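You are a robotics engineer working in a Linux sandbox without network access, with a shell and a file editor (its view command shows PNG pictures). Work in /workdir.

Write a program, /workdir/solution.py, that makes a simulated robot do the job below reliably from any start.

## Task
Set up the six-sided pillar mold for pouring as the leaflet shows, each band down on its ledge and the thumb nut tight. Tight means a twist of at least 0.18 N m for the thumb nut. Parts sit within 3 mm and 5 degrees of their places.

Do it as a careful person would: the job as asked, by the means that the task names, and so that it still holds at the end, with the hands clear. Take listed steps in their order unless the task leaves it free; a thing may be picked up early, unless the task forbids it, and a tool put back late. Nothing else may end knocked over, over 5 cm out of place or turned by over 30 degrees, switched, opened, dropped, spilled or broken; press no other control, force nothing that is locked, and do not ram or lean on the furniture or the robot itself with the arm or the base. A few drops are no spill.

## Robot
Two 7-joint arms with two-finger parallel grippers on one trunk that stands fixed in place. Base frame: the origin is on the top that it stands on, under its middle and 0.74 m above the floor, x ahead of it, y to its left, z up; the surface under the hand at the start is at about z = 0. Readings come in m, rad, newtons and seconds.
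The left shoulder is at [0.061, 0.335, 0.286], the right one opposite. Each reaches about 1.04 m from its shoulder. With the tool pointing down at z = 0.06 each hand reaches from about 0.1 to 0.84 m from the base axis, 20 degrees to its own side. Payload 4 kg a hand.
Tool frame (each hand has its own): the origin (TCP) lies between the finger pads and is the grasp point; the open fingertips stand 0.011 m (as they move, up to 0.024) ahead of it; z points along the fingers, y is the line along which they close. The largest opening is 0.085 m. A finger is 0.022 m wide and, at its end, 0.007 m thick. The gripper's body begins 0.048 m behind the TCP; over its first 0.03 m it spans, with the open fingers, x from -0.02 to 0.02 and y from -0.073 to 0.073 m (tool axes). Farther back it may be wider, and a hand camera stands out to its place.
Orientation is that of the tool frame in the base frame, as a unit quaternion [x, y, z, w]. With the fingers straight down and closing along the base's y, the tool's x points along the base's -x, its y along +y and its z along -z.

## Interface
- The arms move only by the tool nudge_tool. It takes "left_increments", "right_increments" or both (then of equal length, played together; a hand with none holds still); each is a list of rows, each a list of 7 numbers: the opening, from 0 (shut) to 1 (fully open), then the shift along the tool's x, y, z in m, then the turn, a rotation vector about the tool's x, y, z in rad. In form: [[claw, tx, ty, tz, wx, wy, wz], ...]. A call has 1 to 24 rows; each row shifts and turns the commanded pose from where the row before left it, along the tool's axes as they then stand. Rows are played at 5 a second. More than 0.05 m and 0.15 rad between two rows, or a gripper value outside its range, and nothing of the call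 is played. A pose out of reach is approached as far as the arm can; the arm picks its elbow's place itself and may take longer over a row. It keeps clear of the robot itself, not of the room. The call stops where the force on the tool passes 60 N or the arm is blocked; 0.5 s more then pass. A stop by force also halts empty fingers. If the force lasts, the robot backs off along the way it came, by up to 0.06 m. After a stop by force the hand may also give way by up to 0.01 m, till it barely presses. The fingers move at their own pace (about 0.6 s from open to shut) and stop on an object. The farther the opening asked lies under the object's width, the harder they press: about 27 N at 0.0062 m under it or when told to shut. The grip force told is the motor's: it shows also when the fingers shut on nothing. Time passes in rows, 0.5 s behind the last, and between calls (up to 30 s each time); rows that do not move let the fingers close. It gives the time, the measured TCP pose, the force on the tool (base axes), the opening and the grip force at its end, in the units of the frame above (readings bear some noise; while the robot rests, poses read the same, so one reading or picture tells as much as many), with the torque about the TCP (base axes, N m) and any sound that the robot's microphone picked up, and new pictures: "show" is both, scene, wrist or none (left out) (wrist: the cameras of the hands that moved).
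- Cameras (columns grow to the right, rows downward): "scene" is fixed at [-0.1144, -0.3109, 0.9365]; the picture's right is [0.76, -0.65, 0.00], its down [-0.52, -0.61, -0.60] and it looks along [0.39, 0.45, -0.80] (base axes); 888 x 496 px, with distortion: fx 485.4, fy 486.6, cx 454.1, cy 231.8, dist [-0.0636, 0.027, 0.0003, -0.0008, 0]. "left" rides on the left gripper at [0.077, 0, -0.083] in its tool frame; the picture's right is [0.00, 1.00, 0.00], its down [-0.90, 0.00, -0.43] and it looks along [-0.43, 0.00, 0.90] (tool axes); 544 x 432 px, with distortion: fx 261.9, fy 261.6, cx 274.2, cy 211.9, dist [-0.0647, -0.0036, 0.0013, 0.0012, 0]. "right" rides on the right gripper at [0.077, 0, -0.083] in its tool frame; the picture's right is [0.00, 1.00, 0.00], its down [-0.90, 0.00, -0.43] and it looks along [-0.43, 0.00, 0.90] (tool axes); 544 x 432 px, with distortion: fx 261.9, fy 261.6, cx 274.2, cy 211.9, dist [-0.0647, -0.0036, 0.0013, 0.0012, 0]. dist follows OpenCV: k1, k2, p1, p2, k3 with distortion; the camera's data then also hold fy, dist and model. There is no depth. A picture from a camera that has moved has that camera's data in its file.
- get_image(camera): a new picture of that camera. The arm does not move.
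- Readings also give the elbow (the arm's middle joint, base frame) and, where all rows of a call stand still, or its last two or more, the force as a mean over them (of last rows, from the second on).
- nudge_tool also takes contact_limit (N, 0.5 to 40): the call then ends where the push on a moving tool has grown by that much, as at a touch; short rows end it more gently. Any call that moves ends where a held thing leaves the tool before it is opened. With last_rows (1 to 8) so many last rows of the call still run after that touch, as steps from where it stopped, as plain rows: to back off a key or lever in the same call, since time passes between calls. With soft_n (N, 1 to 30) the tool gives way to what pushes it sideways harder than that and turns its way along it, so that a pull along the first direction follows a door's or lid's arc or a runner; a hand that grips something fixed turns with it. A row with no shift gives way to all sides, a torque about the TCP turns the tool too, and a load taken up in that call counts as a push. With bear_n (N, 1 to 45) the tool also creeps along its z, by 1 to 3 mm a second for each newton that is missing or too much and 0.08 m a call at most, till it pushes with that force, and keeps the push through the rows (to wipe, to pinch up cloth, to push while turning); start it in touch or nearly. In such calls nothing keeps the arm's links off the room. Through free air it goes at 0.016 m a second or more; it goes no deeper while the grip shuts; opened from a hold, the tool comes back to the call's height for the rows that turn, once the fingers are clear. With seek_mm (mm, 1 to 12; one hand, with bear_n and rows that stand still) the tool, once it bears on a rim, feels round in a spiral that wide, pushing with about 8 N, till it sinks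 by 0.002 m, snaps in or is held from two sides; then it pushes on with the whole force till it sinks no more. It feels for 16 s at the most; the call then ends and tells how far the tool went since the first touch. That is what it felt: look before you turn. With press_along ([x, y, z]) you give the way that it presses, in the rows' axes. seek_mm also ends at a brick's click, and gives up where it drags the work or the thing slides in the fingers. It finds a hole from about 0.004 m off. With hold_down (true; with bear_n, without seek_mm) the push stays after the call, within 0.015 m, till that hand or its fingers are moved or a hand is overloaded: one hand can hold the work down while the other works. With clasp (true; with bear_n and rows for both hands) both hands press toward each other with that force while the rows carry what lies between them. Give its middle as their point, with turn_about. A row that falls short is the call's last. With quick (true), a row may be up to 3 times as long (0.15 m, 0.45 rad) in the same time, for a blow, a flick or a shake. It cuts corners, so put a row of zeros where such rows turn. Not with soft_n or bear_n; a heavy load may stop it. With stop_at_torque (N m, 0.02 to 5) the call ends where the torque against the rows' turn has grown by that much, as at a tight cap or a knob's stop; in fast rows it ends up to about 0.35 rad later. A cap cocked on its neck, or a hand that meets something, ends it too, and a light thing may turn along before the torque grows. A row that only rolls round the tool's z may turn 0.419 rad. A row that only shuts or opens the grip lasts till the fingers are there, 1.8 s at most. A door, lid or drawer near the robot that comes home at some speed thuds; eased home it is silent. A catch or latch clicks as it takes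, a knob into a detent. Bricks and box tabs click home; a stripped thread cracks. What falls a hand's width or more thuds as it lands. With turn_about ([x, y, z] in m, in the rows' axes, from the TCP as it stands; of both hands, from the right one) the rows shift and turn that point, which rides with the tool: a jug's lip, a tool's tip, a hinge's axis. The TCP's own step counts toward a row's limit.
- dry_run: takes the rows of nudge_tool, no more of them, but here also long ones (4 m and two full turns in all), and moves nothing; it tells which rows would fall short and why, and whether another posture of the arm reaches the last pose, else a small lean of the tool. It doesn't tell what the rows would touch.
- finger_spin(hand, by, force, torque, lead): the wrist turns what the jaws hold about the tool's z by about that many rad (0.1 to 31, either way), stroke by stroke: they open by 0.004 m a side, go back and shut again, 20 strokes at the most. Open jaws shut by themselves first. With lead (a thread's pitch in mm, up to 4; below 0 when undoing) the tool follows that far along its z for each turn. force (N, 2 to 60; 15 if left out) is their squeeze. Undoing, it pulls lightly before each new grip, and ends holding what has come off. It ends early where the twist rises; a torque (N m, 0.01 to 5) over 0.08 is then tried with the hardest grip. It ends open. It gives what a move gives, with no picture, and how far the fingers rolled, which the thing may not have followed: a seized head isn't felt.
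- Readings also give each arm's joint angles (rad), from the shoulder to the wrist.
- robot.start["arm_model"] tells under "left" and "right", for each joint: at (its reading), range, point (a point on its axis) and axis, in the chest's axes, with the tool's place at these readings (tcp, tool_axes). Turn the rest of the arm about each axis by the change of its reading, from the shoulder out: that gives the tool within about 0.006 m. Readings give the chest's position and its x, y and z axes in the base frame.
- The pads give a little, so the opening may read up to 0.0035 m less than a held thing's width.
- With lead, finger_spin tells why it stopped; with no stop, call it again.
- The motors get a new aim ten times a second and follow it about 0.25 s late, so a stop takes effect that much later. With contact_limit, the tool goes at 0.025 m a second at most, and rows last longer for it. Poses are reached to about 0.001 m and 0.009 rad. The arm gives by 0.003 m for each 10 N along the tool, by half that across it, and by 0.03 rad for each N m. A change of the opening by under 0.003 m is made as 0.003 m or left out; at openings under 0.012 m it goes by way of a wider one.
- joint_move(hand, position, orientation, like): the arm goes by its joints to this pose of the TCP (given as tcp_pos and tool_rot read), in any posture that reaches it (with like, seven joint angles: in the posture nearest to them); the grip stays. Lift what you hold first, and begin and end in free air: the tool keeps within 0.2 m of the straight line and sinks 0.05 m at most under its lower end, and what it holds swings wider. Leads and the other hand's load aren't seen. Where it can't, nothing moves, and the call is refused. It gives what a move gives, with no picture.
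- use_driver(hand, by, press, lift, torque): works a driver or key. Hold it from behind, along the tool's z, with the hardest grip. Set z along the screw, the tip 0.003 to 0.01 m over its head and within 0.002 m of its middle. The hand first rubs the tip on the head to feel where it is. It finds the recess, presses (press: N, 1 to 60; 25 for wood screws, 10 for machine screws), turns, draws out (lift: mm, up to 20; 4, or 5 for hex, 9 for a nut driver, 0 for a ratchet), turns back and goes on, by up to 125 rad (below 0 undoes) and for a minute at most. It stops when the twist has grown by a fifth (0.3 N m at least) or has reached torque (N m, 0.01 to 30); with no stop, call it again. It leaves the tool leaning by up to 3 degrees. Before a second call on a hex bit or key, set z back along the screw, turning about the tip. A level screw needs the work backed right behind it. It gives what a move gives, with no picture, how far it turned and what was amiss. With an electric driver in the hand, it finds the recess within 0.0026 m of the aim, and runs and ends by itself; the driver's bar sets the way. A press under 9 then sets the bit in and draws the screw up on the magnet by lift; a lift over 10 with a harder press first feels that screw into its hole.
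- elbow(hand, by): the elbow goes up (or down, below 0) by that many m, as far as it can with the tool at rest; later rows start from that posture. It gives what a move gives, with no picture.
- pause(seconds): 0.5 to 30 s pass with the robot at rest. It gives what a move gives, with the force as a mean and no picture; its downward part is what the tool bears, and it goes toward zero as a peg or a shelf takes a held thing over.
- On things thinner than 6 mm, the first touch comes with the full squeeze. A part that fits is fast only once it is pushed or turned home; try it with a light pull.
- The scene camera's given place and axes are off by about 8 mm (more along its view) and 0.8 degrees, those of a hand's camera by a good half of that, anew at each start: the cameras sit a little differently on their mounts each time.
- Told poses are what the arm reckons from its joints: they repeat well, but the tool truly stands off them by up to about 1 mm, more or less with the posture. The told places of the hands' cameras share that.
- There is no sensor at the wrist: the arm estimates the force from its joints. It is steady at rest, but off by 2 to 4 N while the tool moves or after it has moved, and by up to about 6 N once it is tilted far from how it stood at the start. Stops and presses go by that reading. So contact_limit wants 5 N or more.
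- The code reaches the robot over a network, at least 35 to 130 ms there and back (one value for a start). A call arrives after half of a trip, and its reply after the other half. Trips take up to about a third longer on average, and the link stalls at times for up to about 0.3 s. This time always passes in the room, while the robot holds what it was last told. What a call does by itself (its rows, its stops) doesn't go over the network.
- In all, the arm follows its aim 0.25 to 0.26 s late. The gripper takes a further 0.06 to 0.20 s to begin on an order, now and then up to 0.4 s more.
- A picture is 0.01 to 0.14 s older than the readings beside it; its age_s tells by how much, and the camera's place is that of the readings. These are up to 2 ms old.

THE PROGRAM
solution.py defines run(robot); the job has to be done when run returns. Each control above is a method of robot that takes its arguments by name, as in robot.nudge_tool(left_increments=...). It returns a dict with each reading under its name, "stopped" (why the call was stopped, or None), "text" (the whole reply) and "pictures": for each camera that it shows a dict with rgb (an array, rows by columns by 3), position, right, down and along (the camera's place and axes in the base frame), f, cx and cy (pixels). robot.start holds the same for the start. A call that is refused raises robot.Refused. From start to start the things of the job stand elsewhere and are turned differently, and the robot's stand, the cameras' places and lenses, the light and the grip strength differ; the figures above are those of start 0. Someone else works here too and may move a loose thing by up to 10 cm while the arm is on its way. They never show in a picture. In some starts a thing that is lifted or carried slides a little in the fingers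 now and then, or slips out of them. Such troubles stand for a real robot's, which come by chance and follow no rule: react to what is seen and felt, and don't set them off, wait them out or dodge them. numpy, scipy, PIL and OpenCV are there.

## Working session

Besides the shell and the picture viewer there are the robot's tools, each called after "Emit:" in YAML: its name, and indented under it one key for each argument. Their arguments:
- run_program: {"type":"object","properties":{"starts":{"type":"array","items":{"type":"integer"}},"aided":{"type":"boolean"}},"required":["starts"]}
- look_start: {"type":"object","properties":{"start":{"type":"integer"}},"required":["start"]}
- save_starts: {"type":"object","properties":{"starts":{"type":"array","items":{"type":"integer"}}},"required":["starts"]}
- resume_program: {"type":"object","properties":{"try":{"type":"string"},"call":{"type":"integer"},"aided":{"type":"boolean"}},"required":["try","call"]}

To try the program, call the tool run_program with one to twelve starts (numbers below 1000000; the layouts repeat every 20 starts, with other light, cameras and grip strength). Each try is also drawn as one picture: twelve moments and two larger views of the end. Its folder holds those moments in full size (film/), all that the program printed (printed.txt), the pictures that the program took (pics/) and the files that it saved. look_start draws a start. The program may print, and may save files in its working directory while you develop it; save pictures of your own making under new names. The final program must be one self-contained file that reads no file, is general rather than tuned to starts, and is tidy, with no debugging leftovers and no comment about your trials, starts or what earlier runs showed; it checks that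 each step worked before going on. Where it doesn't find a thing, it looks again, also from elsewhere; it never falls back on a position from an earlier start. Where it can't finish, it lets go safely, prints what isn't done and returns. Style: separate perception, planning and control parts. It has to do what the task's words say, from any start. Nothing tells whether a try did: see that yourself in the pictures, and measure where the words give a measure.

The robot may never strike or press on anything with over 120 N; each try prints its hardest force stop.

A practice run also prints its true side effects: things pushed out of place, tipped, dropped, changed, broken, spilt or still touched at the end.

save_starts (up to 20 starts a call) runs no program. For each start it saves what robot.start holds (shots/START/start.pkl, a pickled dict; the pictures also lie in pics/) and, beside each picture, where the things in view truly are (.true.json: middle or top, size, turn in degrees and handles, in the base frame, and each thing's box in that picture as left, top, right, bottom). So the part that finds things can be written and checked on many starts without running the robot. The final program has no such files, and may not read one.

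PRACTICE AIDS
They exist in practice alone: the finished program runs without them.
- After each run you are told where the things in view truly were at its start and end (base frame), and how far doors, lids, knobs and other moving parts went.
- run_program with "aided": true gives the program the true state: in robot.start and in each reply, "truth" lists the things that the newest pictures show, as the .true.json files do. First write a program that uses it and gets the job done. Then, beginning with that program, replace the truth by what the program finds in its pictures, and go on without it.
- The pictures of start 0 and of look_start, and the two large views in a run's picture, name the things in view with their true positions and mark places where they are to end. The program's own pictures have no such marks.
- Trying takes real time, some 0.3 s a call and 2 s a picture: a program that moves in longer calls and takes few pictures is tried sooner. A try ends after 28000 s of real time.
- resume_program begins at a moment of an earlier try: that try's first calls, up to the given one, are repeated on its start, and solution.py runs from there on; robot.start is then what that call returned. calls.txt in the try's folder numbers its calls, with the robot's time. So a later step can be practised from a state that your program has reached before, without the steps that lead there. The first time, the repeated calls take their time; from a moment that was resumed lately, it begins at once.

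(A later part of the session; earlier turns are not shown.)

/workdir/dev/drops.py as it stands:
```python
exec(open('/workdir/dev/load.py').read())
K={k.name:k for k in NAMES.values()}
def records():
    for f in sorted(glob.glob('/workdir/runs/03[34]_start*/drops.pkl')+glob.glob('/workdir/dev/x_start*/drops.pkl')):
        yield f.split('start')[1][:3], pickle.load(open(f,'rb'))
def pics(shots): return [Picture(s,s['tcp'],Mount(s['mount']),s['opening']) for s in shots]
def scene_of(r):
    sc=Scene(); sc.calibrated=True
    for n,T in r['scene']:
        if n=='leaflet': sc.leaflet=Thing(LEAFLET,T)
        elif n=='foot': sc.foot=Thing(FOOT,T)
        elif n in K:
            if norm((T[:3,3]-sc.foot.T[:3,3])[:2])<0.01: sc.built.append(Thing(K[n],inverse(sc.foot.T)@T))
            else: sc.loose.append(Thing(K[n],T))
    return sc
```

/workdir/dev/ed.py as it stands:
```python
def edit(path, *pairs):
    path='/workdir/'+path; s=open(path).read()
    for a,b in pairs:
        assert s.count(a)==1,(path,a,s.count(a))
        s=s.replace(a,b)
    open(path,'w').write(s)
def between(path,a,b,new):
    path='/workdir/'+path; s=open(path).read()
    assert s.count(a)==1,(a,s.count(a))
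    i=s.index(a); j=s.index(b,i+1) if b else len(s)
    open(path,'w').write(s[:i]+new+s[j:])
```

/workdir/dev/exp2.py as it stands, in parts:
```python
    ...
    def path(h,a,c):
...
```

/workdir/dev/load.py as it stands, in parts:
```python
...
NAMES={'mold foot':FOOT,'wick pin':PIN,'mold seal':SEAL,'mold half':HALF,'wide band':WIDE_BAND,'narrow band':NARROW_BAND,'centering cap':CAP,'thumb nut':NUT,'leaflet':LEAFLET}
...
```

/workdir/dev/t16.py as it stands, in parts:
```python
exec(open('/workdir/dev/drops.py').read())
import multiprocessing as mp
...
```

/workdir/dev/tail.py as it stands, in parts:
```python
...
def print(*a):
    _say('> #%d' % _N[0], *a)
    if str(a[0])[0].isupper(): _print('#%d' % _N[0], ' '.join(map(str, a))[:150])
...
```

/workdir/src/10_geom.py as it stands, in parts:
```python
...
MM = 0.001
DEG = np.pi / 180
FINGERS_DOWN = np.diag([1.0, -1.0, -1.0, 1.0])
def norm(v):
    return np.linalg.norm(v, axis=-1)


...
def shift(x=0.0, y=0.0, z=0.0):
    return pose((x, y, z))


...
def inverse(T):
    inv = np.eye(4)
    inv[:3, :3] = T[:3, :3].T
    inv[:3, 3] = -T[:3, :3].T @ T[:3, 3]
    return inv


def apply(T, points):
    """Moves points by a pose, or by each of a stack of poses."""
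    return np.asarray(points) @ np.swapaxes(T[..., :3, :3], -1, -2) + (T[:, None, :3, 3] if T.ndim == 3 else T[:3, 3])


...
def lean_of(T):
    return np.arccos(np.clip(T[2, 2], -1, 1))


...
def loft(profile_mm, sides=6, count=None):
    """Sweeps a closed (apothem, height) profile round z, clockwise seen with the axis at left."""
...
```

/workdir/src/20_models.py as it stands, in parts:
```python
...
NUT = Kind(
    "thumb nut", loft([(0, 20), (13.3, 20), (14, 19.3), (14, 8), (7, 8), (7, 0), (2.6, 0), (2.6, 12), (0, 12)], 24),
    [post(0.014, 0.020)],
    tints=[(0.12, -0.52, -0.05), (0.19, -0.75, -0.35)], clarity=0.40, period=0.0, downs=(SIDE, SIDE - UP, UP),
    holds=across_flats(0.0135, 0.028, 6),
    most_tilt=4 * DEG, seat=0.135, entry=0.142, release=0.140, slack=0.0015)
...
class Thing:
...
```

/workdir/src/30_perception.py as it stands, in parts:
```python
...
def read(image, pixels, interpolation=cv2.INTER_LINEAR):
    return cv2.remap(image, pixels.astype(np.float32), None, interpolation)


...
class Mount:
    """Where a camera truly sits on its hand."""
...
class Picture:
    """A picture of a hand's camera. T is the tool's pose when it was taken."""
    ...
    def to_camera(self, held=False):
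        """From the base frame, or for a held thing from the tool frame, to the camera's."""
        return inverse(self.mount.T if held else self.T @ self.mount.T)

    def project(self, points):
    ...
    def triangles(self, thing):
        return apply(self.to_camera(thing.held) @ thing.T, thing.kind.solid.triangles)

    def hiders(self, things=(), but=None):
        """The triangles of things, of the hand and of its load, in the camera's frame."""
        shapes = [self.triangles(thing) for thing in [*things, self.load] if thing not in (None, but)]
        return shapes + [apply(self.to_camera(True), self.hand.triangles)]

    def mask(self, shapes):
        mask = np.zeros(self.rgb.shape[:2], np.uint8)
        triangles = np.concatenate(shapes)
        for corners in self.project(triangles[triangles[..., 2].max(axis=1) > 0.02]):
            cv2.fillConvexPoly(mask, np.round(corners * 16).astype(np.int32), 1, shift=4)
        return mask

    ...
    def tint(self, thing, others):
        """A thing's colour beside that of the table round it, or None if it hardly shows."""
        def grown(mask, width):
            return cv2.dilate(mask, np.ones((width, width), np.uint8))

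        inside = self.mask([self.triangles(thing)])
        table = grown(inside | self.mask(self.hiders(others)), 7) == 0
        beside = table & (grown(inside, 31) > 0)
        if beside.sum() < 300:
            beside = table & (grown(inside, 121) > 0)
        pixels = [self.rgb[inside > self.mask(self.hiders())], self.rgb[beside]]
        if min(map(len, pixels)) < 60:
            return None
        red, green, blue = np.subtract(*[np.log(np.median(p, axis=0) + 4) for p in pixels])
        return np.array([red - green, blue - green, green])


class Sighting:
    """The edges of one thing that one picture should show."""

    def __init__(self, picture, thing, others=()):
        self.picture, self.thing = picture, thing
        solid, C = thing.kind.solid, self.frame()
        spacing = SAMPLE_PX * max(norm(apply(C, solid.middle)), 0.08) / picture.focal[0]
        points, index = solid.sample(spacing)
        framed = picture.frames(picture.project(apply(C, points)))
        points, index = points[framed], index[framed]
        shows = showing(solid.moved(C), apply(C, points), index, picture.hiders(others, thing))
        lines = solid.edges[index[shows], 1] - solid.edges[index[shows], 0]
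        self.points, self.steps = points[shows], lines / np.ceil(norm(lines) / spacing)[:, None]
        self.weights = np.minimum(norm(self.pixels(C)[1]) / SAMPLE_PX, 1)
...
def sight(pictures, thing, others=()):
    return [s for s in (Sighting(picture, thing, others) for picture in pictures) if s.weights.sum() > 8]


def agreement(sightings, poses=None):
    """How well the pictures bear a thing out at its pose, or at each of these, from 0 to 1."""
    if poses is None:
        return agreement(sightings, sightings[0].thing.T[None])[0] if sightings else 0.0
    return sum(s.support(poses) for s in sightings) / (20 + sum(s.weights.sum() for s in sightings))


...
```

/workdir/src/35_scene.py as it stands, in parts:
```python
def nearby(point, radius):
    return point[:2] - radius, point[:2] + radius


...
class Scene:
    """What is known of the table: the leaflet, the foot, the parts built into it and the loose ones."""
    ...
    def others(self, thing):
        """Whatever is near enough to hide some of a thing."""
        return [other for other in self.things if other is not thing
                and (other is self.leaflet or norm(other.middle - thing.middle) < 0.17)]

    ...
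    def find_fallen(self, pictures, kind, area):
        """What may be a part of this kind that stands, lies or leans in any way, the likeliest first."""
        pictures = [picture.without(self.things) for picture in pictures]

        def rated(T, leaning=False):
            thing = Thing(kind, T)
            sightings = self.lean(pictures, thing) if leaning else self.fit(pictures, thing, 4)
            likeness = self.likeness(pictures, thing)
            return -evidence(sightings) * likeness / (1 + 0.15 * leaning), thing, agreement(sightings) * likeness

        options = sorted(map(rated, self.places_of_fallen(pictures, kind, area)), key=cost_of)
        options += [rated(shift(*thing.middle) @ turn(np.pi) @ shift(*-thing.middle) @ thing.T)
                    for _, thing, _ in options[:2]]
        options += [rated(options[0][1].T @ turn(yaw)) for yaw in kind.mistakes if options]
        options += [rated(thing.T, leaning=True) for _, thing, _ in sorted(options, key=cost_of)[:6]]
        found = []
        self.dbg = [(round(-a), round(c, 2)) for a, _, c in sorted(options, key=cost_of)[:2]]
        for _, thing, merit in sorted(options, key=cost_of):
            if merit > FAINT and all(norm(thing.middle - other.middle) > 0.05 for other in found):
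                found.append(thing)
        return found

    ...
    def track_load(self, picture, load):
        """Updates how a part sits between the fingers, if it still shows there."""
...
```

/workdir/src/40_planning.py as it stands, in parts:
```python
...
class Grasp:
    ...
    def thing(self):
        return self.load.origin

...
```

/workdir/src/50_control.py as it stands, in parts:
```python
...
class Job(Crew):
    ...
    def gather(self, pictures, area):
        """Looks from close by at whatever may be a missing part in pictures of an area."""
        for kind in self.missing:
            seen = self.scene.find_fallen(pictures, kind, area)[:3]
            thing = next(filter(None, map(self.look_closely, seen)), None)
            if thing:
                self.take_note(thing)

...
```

View /workdir/dev/o.png

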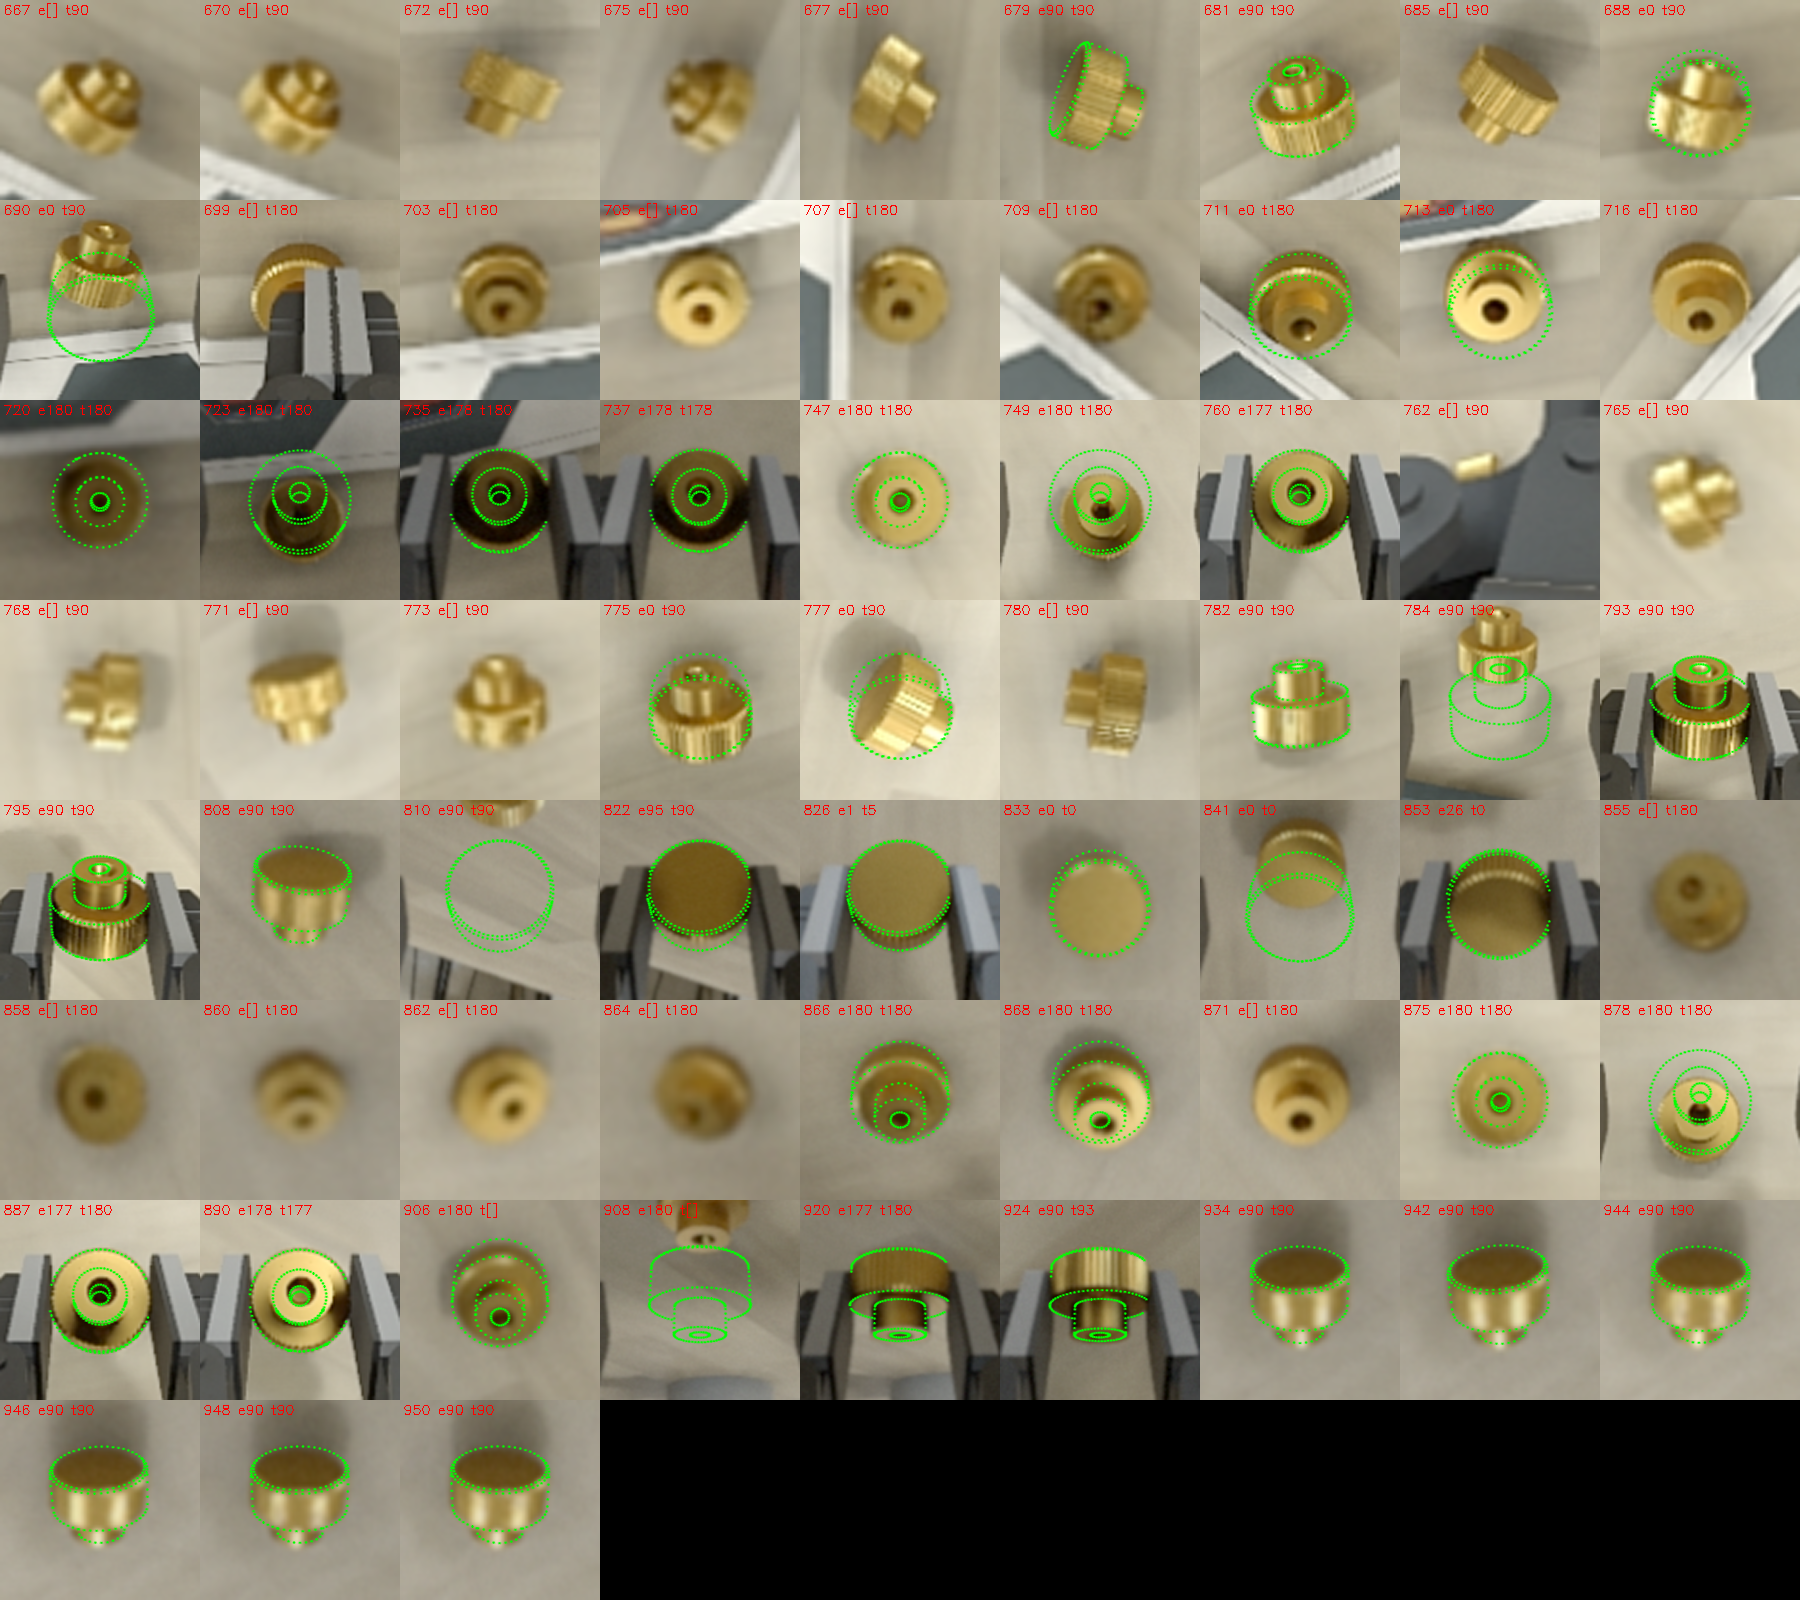

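```bash
cd /workdir; for n in 218 219 220 221 222 223; do echo == $n; grep -E "load thumb|spin|thumb nut:" runs/036_start$n/log.txt | cut -c1-130 | head -14; done; cat dev/t12.py; python dev/nutcrops.py 036_start218 355 457
```

```text
== 218
   #371 load thumb nut True agr 0.72 open 0.0281 drift [0. 0. 0.] [0. 0. 0.]
   #374 load thumb nut True agr 0.74 open 0.0281 drift [ 0.2 -0.  -0.2] [0.  0.2 0.1]
   #391 load thumb nut True agr 0.58 open 0.0273 drift [0. 0. 0.] [0. 0. 0.]
   #393 load thumb nut True agr 0.66 open 0.0273 drift [0.  0.1 0.1] [-0.   0.6 -0. ]
   #396 load thumb nut True agr 0.68 open 0.0273 drift [-0.2  0.   0.2] [ 0.2  0.3 -0. ]
> #402 spin None 0.1705 0.0412
> #403 spin None 0.1732 0.0412
   #404 finger_spin stopped: the twist at the wrist rose to the torque asked for [2.  0.3 1.3]
> #404 spin the twist at the wrist rose to the torque asked for 0.1751 0.0415
> #428 thumb nut: [-0.5  0.6  0.4] mm, [0.  0.4 0.1] degrees
   #432 finger_spin stopped: the twist at the wrist rose to the torque asked for [-1.5 -0.4  3.2]
> #432 spin the twist at the wrist rose to the torque asked for 0.1651 0.0415
> #456 thumb nut: [-0.4  0.5  0.5] mm, [ 0.2  0.9 -1.1] degrees
== 219
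   #407 load thumb nut True agr 0.62 open 0.0272 drift [0. 0. 0.] [0. 0. 0.]
   #410 load thumb nut True agr 0.69 open 0.0272 drift [0.3 0.2 4.5] [-0.1  6.8  0. ]
   #433 load thumb nut True agr 0.67 open 0.0276 drift [0. 0. 0.] [0. 0. 0.]
   #469 load thumb nut True agr 0.56 open 0.0280 drift [0. 0. 0.] [0. 0. 0.]
   #473 load thumb nut True agr 0.53 open 0.0280 drift [ 1.3 -0.4 -2.1] [-0.1 -1.7 -0.3]
   #504 load thumb nut True agr 0.74 open 0.0284 drift [0. 0. 0.] [0. 0. 0.]
   #543 load thumb nut True agr 0.60 open 0.0272 drift [0. 0. 0.] [0. 0. 0.]
   #546 load thumb nut True agr 0.58 open 0.0272 drift [-0.8  0.   0.4] [-0.1  0.9 -0.3]
   #591 load thumb nut True agr 0.60 open 0.0296 drift [0. 0. 0.] [0. 0. 0.]
   #593 load thumb nut True agr 0.61 open 0.0296 drift [-0. -0.  0.] [-0.1 -0.   0.1]
   #614 load thumb nut True agr 0.43 open 0.0296 drift [0. 0. 0.] [0. 0. 0.]
   #616 load thumb nut True agr 0.39 open 0.0296 drift [-0.1  0.   0.1] [ 0.1 -0.3 -0.1]
   #636 load thumb nut True agr 0.41 open 0.0292 drift [0. 0. 0.] [0. 0. 0.]
   #639 load thumb nut True agr 0.37 open 0.0292 drift [-1.  -0.2  0.4] [ 0.1 -2.   0.2]
== 220
   #435 load thumb nut True agr 0.63 open 0.0272 drift [0. 0. 0.] [0. 0. 0.]
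   #473 load thumb nut True agr 0.62 open 0.0275 drift [0. 0. 0.] [0. 0. 0.]
   #477 load thumb nut True agr 0.51 open 0.0275 drift [ 0.1 -0.  -0.1] [-0.2 -0.5  0.5]
   #506 load thumb nut True agr 0.62 open 0.0275 drift [0. 0. 0.] [0. 0. 0.]
   #517 load thumb nut True agr 0.72 open 0.0275 drift [-0.5 -0.2  0.3] [ 0.  -0.6  0.5]
   #551 load thumb nut True agr 0.43 open 0.0294 drift [0. 0. 0.] [0. 0. 0.]
   #555 load thumb nut True agr 0.45 open 0.0294 drift [ 0.  -0.1 -0.2] [ 0.2 -0.4  0.2]
   #582 load thumb nut True agr 0.73 open 0.0272 drift [0. 0. 0.] [0. 0. 0.]
   #584 load thumb nut True agr 0.63 open 0.0272 drift [-0.2  0.  -0.2] [ 0.  -0.9 -0.1]
   #608 load thumb nut True agr 0.72 open 0.0275 drift [0. 0. 0.] [0. 0. 0.]
   #610 load thumb nut True agr 0.70 open 0.0275 drift [ 0.4 -0.1 -0.3] [0.2 0.6 0.1]
   #613 load thumb nut True agr 0.71 open 0.0275 drift [ 0.3 -0.1 -0.3] [ 0.3  0.2 -0. ]
   #619 finger_spin stopped: the grip shut on nothing [2.1 0.7 2. ]
> #619 spin the grip shut on nothing 0.1832 0.0
== 221
   #400 load thumb nut True agr 0.78 open 0.0281 drift [0. 0. 0.] [0. 0. 0.]
   #402 load thumb nut True agr 0.69 open 0.0281 drift [-0.9  0.   1. ] [-0.3 -0.1  0.2]
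   #406 load thumb nut True agr 0.70 open 0.0281 drift [-0.8  0.1  0.9] [-0.4 -0.2  0.2]
> #412 spin None 0.1717 0.0416
> #413 spin None 0.1728 0.0416
   #414 finger_spin stopped: the twist at the wrist rose to the torque asked for [-0.5  1.2  0.5]
> #414 spin the twist at the wrist rose to the torque asked for 0.1724 0.0416
> #435 thumb nut: [-0.2  0.2  0.7] mm, [-0.2 -0.3  1.5] degrees
== 222
   #451 load thumb nut True agr 0.79 open 0.0276 drift [0. 0. 0.] [0. 0. 0.]
   #453 load thumb nut True agr 0.76 open 0.0276 drift [-0.9 -0.   0.2] [ 0.  -4.9 -0.5]
   #457 load thumb nut True agr 0.78 open 0.0276 drift [-1.1 -0.   0.2] [-0.  -5.3 -0.3]
> #463 spin None 0.1694 0.0412
> #464 spin None 0.1668 0.0412
   #465 finger_spin stopped: the twist at the wrist rose to the torque asked for [-0.3  1.8  0.9]
> #465 spin the twist at the wrist rose to the torque asked for 0.1685 0.0412
> #489 thumb nut: [-0.4  0.4 -0.1] mm, [2.2 0.3 0. ] degrees
== 223
   #346 load thumb nut True agr 0.51 open 0.0276 drift [0. 0. 0.] [0. 0. 0.]
   #348 load thumb nut True agr 0.79 open 0.0276 drift [ 0.3  0.1 -0.4] [0.  0.8 0. ]
   #351 load thumb nut True agr 0.79 open 0.0276 drift [ 0.4  0.2 -0.5] [ 0.1  0.9 -0. ]
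> #357 spin None 0.1679 0.0412
> #358 spin None 0.1666 0.0412
   #359 finger_spin stopped: the twist at the wrist rose to the torque asked for [-2.2 -1.3 -1. ]
> #359 spin the twist at the wrist rose to the torque asked for 0.1664 0.0412
> #380 thumb nut: [-0.3  0.6  1.1] mm, [ 0.4  1.  -0.4] degrees
# replay of track_load on saved runs, against the truth
exec(open('/workdir/dev/load.py').read())
K={k.name:k for k in NAMES.values()}
res={}
for f in sorted(sum([glob.glob(f'/workdir/runs/{r}*/shots.pkl') for r in sys.argv[1:]],[])):
    S=[s for s in pickle.load(open(f,'rb')) if 'scene' in s]; load=None
    for i,s in enumerate(S):
        held=[(n,T) for n,T,h in s['scene'] if h]
        if not s['loaded'] or not held: continue
        n,T=held[0]; k=K[n]
        if 'take' in s['tag']:
            c=[X for m,X,h in S[i-2]['scene'] if m==n and not h]
            if not c: load=None; continue
            W=min(c,key=lambda X:norm(X[:2,3]-(s['tcp']@T)[:2,3]))
            T0=inverse(s['tcp'])@raised(W,0.0295); T0[1,3]=T[1,3]
            if gap(T0,T)[0]>0.04 : load=None; continue
            load=Thing(k,T0,k.holds[0])
        if load is None: continue
        p=Picture(s,s['tcp'],Mount(s['mount']),s['opening'],load)
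        t0=time.time(); ok=Scene().track_load(p,load)
        ts=[t for t in s['truth'] if NAMES.get(t['name']) is k]
        if not ts: continue
        c=apply(s['tcp'],load.middle); t=min(ts,key=lambda t:norm(np.array(t['centre'])-c))
        e=(c-t['centre'])@s['tcp'][:3,:3]/MM; tl=min(t['tilt'],180-t['tilt'])
        res.setdefault(n,[]).append([*e,lean_of(s['tcp']@load.T)/DEG-tl,agreement(sight([p],load)),time.time()-t0])
        if norm(e)>3 or not ok: print(f[14:26],s['call'],n,ok,np.round(res[n][-1],2))
for n,r in res.items(): print(n,len(r),'mean',np.mean(r,0).round(2),'sd',np.std(r,0).round(2),'min agr',np.min(r,0)[4].round(2))
```

View /workdir/dev/o.png

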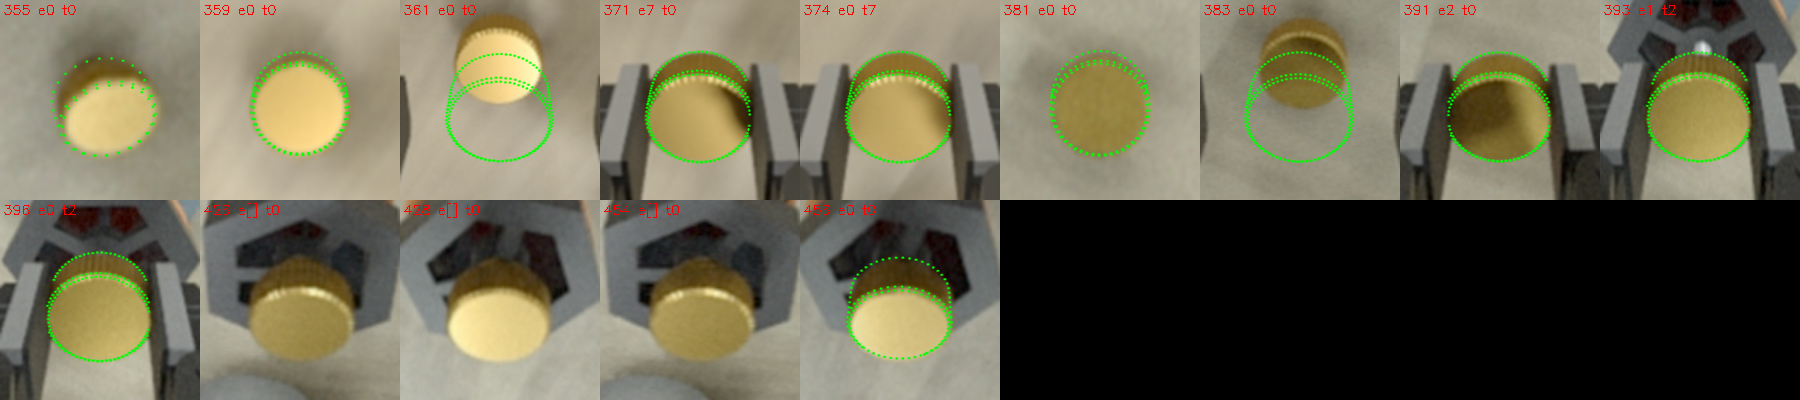

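```bash
cd /workdir; export OMP_NUM_THREADS=1; grep -n -A3 '^NUT' src_v1/20_models.py; cat > dev/t23.py <<'EOF'
# real slides of held parts, from the truth
exec(open('/workdir/dev/load.py').read())
for f in sorted(sum([glob.glob(f'/workdir/runs/{r}*/shots.pkl') for r in sys.argv[1:]],[])):
    S=[s for s in pickle.load(open(f,'rb')) if 'scene' in s]; first=None; out=[]
    for s in S:
        held=[(n,T) for n,T,h in s['scene'] if h]
        if not s['loaded'] or not held: first=None; continue
        n,T=held[0]; k=[k for k in NAMES.values() if k.name==n][0]
        ts=[t for t in s['truth'] or [] if NAMES.get(t['name']) is k]
        if not ts: continue
        t=min(ts,key=lambda t:norm(np.array(t['centre'])-s['tcp'][:3,3]))
        c=apply(inverse(s['tcp']),t['centre'])/MM; lean=lean_of(s['tcp']@FINGERS_DOWN)/DEG
        if first is None: first=c; 
        if norm(c-first)>2.2 or (lean<1 and t['tilt']>3): out.append('%d %s %s tilt %d/%.0f est %.0f'%(s['call'],n[-4:],np.round(c-first).astype(int),t['tilt'],lean,lean_of(s['tcp']@T)/DEG))
    print(f[14:26],'; '.join(out[:12]))
EOF
python dev/t23.py 019 021 024 036
```

```text
91:NUT = Kind(
92-    "thumb nut", loft([(0, 20), (13, 20), (14, 19), (14, 8.5), (8.2, 8.5), (8.2, 0), (0, 0)], 24),
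93-    [post(0.014, 0.020)],
94-    tint=(0.12, -0.52, -0.05), clarity=0.40, period=0.0, seat=0.135, entry=0.142, release=0.140,
019_start122 
019_start123 229 band [-1  0  7] tilt 1/8 est 1; 232 band [-1  0  7] tilt 0/7 est 0; 261 band [-1  1  4] tilt 1/0 est 1; 266 band [-1  0  5] tilt 0/0 est 1
019_start124 324  cap [0 0 8] tilt 1/0 est 1; 327  cap [0 0 8] tilt 0/1 est 0
021_start120 
021_start121 
021_start125 204 half [ 2 -1  0] tilt 0/1 est 0
021_start126 
021_start127 
021_start128 164 half [-1  0  3] tilt 0/0 est 1; 170 half [-1  0  3] tilt 0/0 est 0; 242 band [-2 -1  8] tilt 2/16 est 3; 246 band [-2  0  9] tilt 1/19 est 1; 306  cap [0 0 2] tilt 0/5 est 0
021_start129 214 half [0 1 4] tilt 0/0 est 0; 220 half [1 2 4] tilt 0/0 est 0
021_start130 109 seal [1 1 4] tilt 1/1 est 0; 113 seal [0 1 4] tilt 1/1 est 1
024_start129 364 band [0 0 0] tilt 180/0 est 1; 366 band [0 0 0] tilt 180/0 est 0; 372 band [0 0 1] tilt 179/1 est 0
036_start218 
036_start219 212 half [0 0 3] tilt 1/0 est 0; 215 half [1 0 6] tilt 0/1 est 0; 307 band [-1  0 10] tilt 1/1 est 1; 313 band [ 0  0 11] tilt 0/2 est 0; 410  nut [-2  0  4] tilt 2/10 est 7; 614  nut [0 0 0] tilt 49/0 est 25; 636  nut [0 0 0] tilt 49/0 est 22; 665  nut [0 0 0] tilt 49/0 est 24; 707  nut [0 0 0] tilt 90/0 est 20; 730  nut [0 0 0] tilt 49/0 est 29
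036_start220 369  cap [ 2  1 -1] tilt 0/43 est 1; 517  nut [-1  2  1] tilt 45/22 est 50; 555  nut [0 2 1] tilt 118/24 est 1; 582  nut [0 0 0] tilt 180/0 est 29; 608  nut [0 0 0] tilt 180/0 est 3
036_start221 193 half [1 0 6] tilt 0/0 est 0; 225 half [0 0 6] tilt 1/1 est 1; 230 half [0 0 6] tilt 0/0 est 0
036_start222 394  cap [-2  0 -1] tilt 1/65 est 0
036_start223 
036_start224 252 seal [1 0 6] tilt 1/0 est 1; 257 seal [0 0 6] tilt 0/2 est 0; 349 half [2 1 4] tilt 5/5 est 5; 466 half [0 1 2] tilt 1/1 est 1; 470 half [0 1 3] tilt 0/0 est 0; 632  cap [0 0 4] tilt 1/0 est 1; 638  cap [1 0 3] tilt 0/1 est 0
036_start225 
```

```bash
cd /workdir; export OMP_NUM_THREADS=1; cat > dev/t24.py <<'EOF'
exec(open('/workdir/dev/load.py').read())
import os
if not os.path.exists('/tmp/nuts.pkl'):
    D=[]
    for f in sorted(sum([glob.glob(f'/workdir/runs/{r}*/shots.pkl') for r in ('019','021','022','023','024','036')],[])):
        for s in pickle.load(open(f,'rb')):
            if 'scene' not in s or not s['loaded']: continue
            h=[T for n,T,h in s['scene'] if h and n=='thumb nut']; t=[t for t in s['truth'] or [] if t['name']=='thumb nut']
            if h and t and t[0]['tilt']<=1 and lean_of(s['tcp']@FINGERS_DOWN)<1.2*DEG: D.append((f[14:26],s,h[0],t[0]))
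    pickle.dump(D,open('/tmp/nuts.pkl','wb'))
D=pickle.load(open('/tmp/nuts.pkl','rb')); print(len(D))
def ev(name,prof):
    NUT.solid=loft(prof,24); R=[]
    for f,s,T,t in D:
        T0=inverse(s['tcp'])@shift(*t['centre'])@shift(z=-0.01); T0=shift(*(apply(T,(0,0,.01))-apply(T0,(0,0,.01))))@T0
        load=Thing(NUT,T0,NUT.holds[0]); p=Picture(s,s['tcp'],Mount(s['mount']),s['opening'],load)
        Scene().track_load(p,load); z=load.T[:3,2]
        e=(apply(s['tcp'],load.middle)-t['centre'])@s['tcp'][:3,:3]/MM
        R.append([z[0]/DEG,z[1]/DEG,*e,agreement(sight([p],load))])
    R=np.array(R); print(name,'mean',R.mean(0).round(2),'sd',R.std(0).round(2),np.sort(R[:,0]).round(1)[[0,1,2,-3,-2,-1]],flush=True)
if __name__=='__main__':
    ev('v1 ',[(0, 20), (13, 20), (14, 19), (14, 8.5), (8.2, 8.5), (8.2, 0), (0, 0)])
    ev('now',[(0, 20), (13.3, 20), (14, 19.3), (14, 8), (7, 8), (7, 0), (2.6, 0), (2.6, 12), (0, 12)])
    for c,zb in ((1,8),(1.3,8),(0.7,8.7),(1,9)): ev(f'{c} {zb}',[(0, 20), (14-c, 20), (14, 20-c), (14, zb), (7, zb), (7, 0), (2.6, 0), (2.6, 12), (0, 12)])
    ev('none',[(0, 20), (14, 20), (14, 8), (7, 8), (7, 0), (2.6, 0), (2.6, 12), (0, 12)])
EOF
python dev/t24.py
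```

```text
40
v1  mean [ 0.83 -0.06 -1.38  0.44  0.1   0.69] sd [0.45 0.3  0.87 0.46 0.58 0.06] [0.1 0.1 0.2 1.6 1.7 1.7]
now mean [ 1.47 -0.04 -2.36  0.43  1.42  0.67] sd [2.36 0.32 0.97 0.48 0.75 0.08] [-0.6 -0.4 -0.4  6.5  7.   7.3]
1 8 mean [ 1.32 -0.05 -1.87  0.43  0.6   0.69] sd [0.5  0.3  0.94 0.46 0.64 0.06] [0.5 0.6 0.6 2.1 2.2 2.3]
1.3 8 mean [ 1.92 -0.04 -1.83  0.43  0.3   0.71] sd [0.46 0.28 0.9  0.48 0.59 0.05] [1.1 1.2 1.3 2.6 2.9 3. ]
0.7 8.7 mean [ 0.8  -0.02 -1.65  0.44  0.69  0.67] sd [2.2  0.34 0.89 0.49 0.71 0.08] [-2.3 -1.3 -1.1  5.6  6.2  6.2]
1 9 mean [ 0.23 -0.05 -0.79  0.45 -0.52  0.69] sd [0.59 0.3  0.86 0.46 0.6  0.06] [-1.8 -0.5 -0.4  0.9  1.   2. ]
none mean [ 0.45 -0.04 -2.76  0.44  2.34  0.64] sd [3.08 0.31 1.11 0.49 0.91 0.05] [-3.8 -3.8 -3.7  4.1  4.2  4.3]
```

```bash
cd /workdir; export OMP_NUM_THREADS=1; cat > /tmp/t.py <<'EOF'
__name__='x'
exec(open('/workdir/dev/t24.py').read())
ev('a',[(0, 20), (13, 20), (14, 19), (14, 8.7), (7, 8.7), (7, 0), (2.6, 0), (2.6, 12), (0, 12)])
ev('b',[(0, 20), (13, 20), (14, 19), (14, 9), (13,8), (7, 8), (7, 0), (2.6, 0), (2.6, 12), (0, 12)])
ev('c',[(0, 20), (12.8, 20), (14, 18.8), (14, 9),  (7, 8), (7, 0), (2.6, 0), (2.6, 12), (0, 12)])
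EOF
python /tmp/t.py; python dev/nutcrops.py 036_start219 436 738
```

```text
40
a mean [ 0.61 -0.06 -1.15  0.44 -0.14  0.69] sd [0.45 0.3  0.85 0.46 0.57 0.06] [-0.2 -0.1 -0.   1.3  1.4  1.7]
b mean [ 0.23 -0.05 -0.79  0.45 -0.52  0.69] sd [0.59 0.3  0.86 0.46 0.6  0.06] [-1.8 -0.5 -0.4  0.9  1.   2. ]
c mean [ 0.62 -0.05 -0.69  0.45 -0.81  0.7 ] sd [0.67 0.27 0.89 0.46 0.61 0.05] [-1.6 -0.2 -0.1  1.6  2.   2.5]
```

View /workdir/dev/o.png

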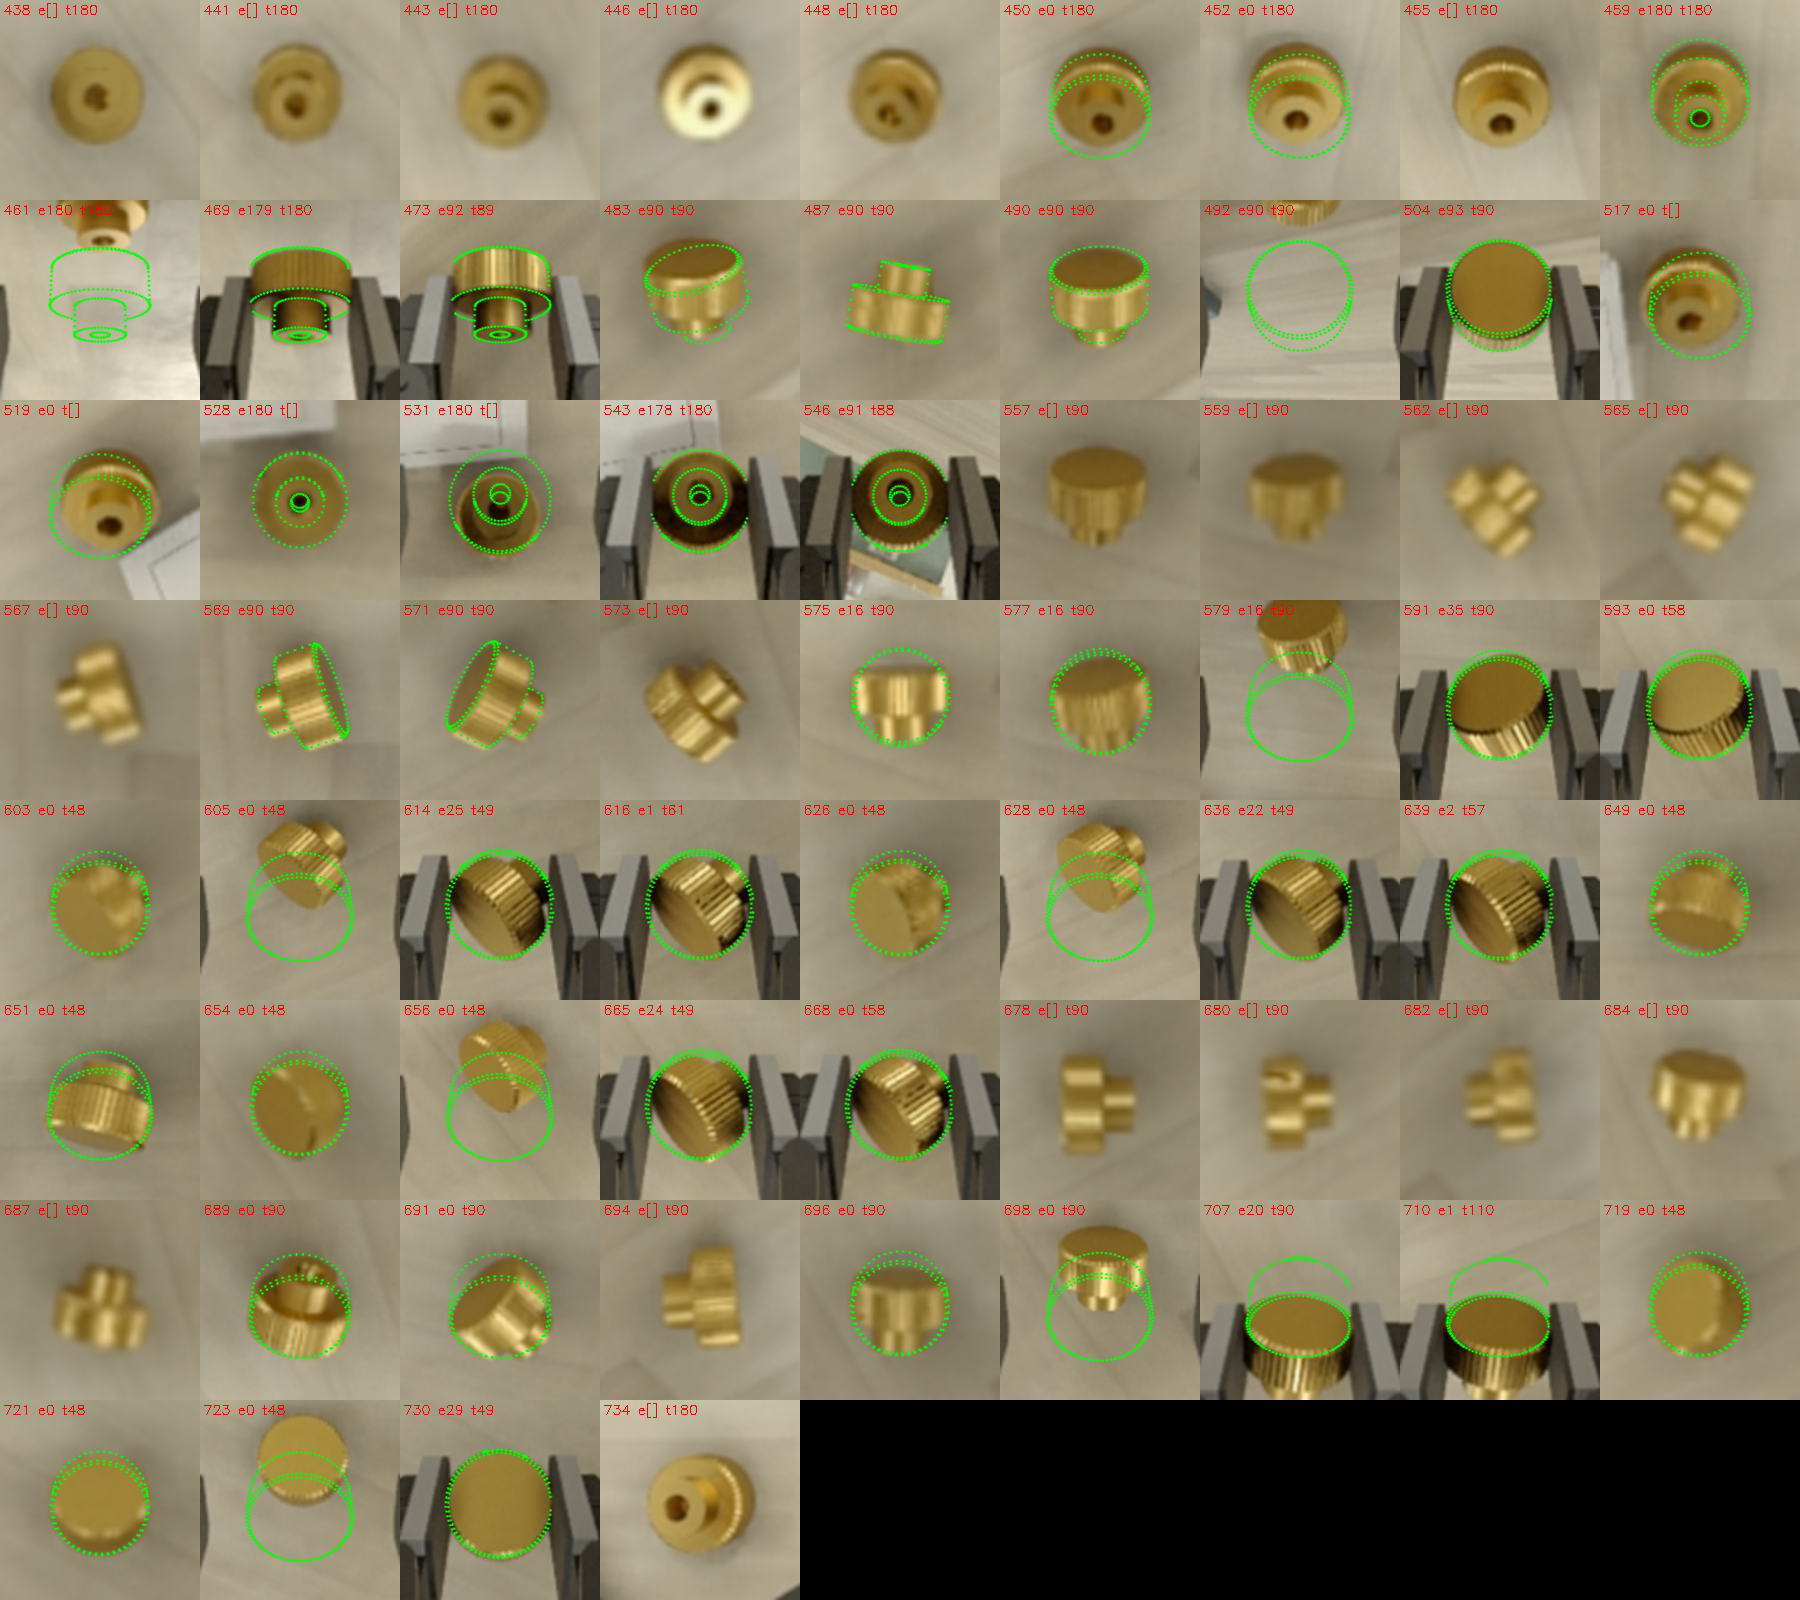

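```bash
cd /workdir; export OMP_NUM_THREADS=1; cat > /tmp/e5.py <<'EOF'
exec(open('/workdir/dev/ed.py').read())
edit('src/20_models.py', ("loft([(0, 20), (13.3, 20), (14, 19.3), (14, 8), (7, 8), (7, 0), (2.6, 0), (2.6, 12), (0, 12)], 24)", "loft([(0, 20), (13, 20), (14, 19), (14, 8.6), (7, 8.6), (7, 0), (2.6, 0), (2.6, 12), (0, 12)], 24)"))
edit('src/30_perception.py', ('''class Sighting:
''', '''class Sighting:
'''), ('''        return np.array([red - green, blue - green, green])
''', '''        return np.array([red - green, blue - green, green])

    def unexplained(self, thing, others):
        """The share of the changes of hue round a thing that its silhouette does not account for."""
        middle = apply(self.to_camera(), thing.middle)
        window = np.zeros(self.known.shape, np.uint8)
        radius = int(0.6 * thing.kind.solid.size * self.focal[0] / max(middle[2], 0.05))
        cv2.circle(window, tuple(self.project(middle).astype(int)), radius, 1, -1)
        window = window > self.mask(self.hiders(others))
        inside = self.mask([self.triangles(thing)])[window] > 0
        if min(inside.sum(), (~inside).sum()) < 30:
            return None
        light = np.log(self.rgb[window] + 4)
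        hue = light[:, ::2] - light[:, 1:2]
        return sum(part.mean() * hue[part].var(axis=0).sum() for part in (inside, ~inside)) / hue.var(axis=0).sum()
'''))
EOF
python /tmp/e5.py; cat > dev/closeset.py <<'EOF'
# collects the close looks of runs and of the drop records, with truth
exec(open('/workdir/dev/drops.py').read())
D=[]
for n,R in records():
    for i,r in enumerate(R):
        if r['truth'] and r['close']: D.append(dict(id=f'{n}.{i}',kind=r['kind'],truth=r['truth'],shots=r['close'],scene=r['scene']))
for f in sorted(sum([glob.glob(f'/workdir/runs/{r}*/shots.pkl') for r in sys.argv[1:]],[])):
    S=pickle.load(open(f,'rb')); log=open(f.replace('shots.pkl','log.txt')).read().split('\n')
    for ln in log:
        w=ln.split()
        if len(w)>3 and w[1]=='found':
            c=int(w[0][1:]); i=[j for j,s in enumerate(S) if s['call']==c]
            if not i or 'look_closely' not in S[i[0]]['tag']: continue
            kind=[k for k in K if ln.split('found ')[1].startswith(k)][0]; cnt=int(ln.split(kind)[1].split()[0]); G=S[i[0]-cnt+1:i[0]+1]
            ts=[t for s in G for t in s['truth'] or [] if NAMES.get(t['name']) is K[kind]]
            if not ts: continue
            aim=[T for n,T,h in G[0]['scene'] if n==kind][-1]
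            t=min(ts,key=lambda t:norm(t['centre']-aim[:3,3]))
            if norm(t['centre']-aim[:3,3])<0.1: D.append(dict(id=f'{f[23:26]}#{c}',kind=kind,truth=t,shots=G,scene=G[-1]['scene']))
for d in D:
    d['shots']=[{k:v for k,v in s.items() if k not in('scene',)} for s in d['shots']]
pickle.dump(D,open('/workdir/dev/close.pkl','wb'))
import collections; print(collections.Counter(d['kind'] for d in D))
EOF
python dev/closeset.py 035 036; cat > dev/t25.py <<'EOF'
exec(open('/workdir/dev/drops.py').read())
import multiprocessing as mp
cv2.setNumThreads(1)
D=[d for d in pickle.load(open('/workdir/dev/close.pkl','rb')) if len(sys.argv)<2 or d['kind'] in sys.argv[1:] or d['id'] in sys.argv[1:]]
def job(d):
    k=K[d['kind']]; c=np.array(d['truth']['centre']); sc=scene_of(d); ps=pics(d['shots']); t0=time.time()
    F=sc.find_fallen(ps,k,nearby(c+0.004,0.09)); t=F[0] if F else None
    if not t: return print(d['id'],k.name,d['truth']['tilt'],'NONE',sc.dbg[:3],flush=True)
    e=norm(t.middle-c)/MM; tl=lean_of(t.T)/DEG; dt=abs(tl-d['truth']['tilt'])
    if k.reversible: dt=min(dt,abs(180-tl-d['truth']['tilt']))
    ok=e<3.5 and dt<6
    print(d['id'],k.name,d['truth']['tilt'],'ok ' if ok else 'BAD','%.1f %.0f'%(e,tl),sc.dbg[:3 if ok else 7],'%.0fs'%(time.time()-t0),flush=True)
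with mp.get_context('fork').Pool(2) as P: P.map(job,D,1)
EOF
python - <<'EOF'
exec(open('/workdir/dev/ed.py').read())
edit('src/35_scene.py',
("        self.dbg = [(round(-a), round(c, 2)) for a, _, c in sorted(options, key=cost_of)[:2]]\n",
"""        self.dbg = list({round(lean_of(t.T) / DEG / 12): '%d:%d/%.2f/%.2f' % (lean_of(t.T) / DEG, -a, c, np.mean([p.unexplained(t, self.others(t)) or 1 for p in pictures])) for a, t, c in sorted(options, key=cost_of)[:14][::-1]}.values())
        self.dbg.sort(key=lambda x: -int(x.split(':')[1].split('/')[0]))
"""))
EOF
python dev/t25.py "thumb nut"
```

```text
Counter({'mold half': 36, 'thumb nut': 16, 'seal': 11, 'centering cap': 10, 'wick pin': 9, 'narrow band': 9, 'wide band': 7})
206.3 thumb nut 0 ok  0.2 0 ['0:123/0.78/0.15', '176:59/0.51/0.15', '51:52/0.48/0.20'] 3s
207.4 thumb nut 0 ok  2.5 0 ['0:78/0.56/0.53', '180:0/0.00/1.00', '51:0/0.00/1.00'] 3s
208.2 thumb nut 180 ok  0.1 180 ['179:86/0.61/0.30', '1:50/0.49/0.49', '51:44/0.45/0.47'] 3s
209.0 thumb nut 0 ok  0.8 0 ['0:139/0.85/0.21', '177:71/0.56/0.20', '51:64/0.53/0.29'] 3s
211.4 thumb nut 48 BAD 2.9 0 ['0:85/0.61/0.23', '51:80/0.64/0.14', '6:78/0.63/0.22', '164:47/0.46/0.21', '180:40/0.39/0.32', '89:24/0.34/0.25', '92:24/0.35/0.25'] 3s
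210.4 thumb nut 180 ok  1.1 180 ['179:102/0.67/0.32', '0:55/0.46/0.55', '89:20/0.31/0.55'] 3s
212.3 thumb nut 0 ok  0.4 0 ['0:128/0.80/0.18', '175:69/0.55/0.17', '51:65/0.53/0.26'] 3s
213.1 thumb nut 90 BAD 4.7 0 ['0:39/0.39/0.38', '90:34/0.39/0.32', '112:16/0.31/0.66', '51:16/0.28/0.53', '56:9/0.26/0.54', '180:0/0.00/1.00'] 4smultiprocessing.pool.RemoteTraceback: 
"""
Traceback (most recent call last):
  File "/workdir/dev/t25.py", line 6, in job
    k=K[d['kind']]; c=np.array(d['truth']['centre']); sc=scene_of(d); ps=pics(d['shots']); t0=time.time()
                                                         ~~~~~~~~^^^
  File "<string>", line 9, in scene_of
ValueError: too many values to unpack (expected 2)
"""

The above exception was the direct cause of the following exception:

Traceback (most recent call last):
  File "/workdir/dev/t25.py", line 13, in <module>
    with mp.get_context('fork').Pool(2) as P: P.map(job,D,1)
                                              ~~~~~^^^^^^^^^
ValueError: too many values to unpack (expected 2)
```

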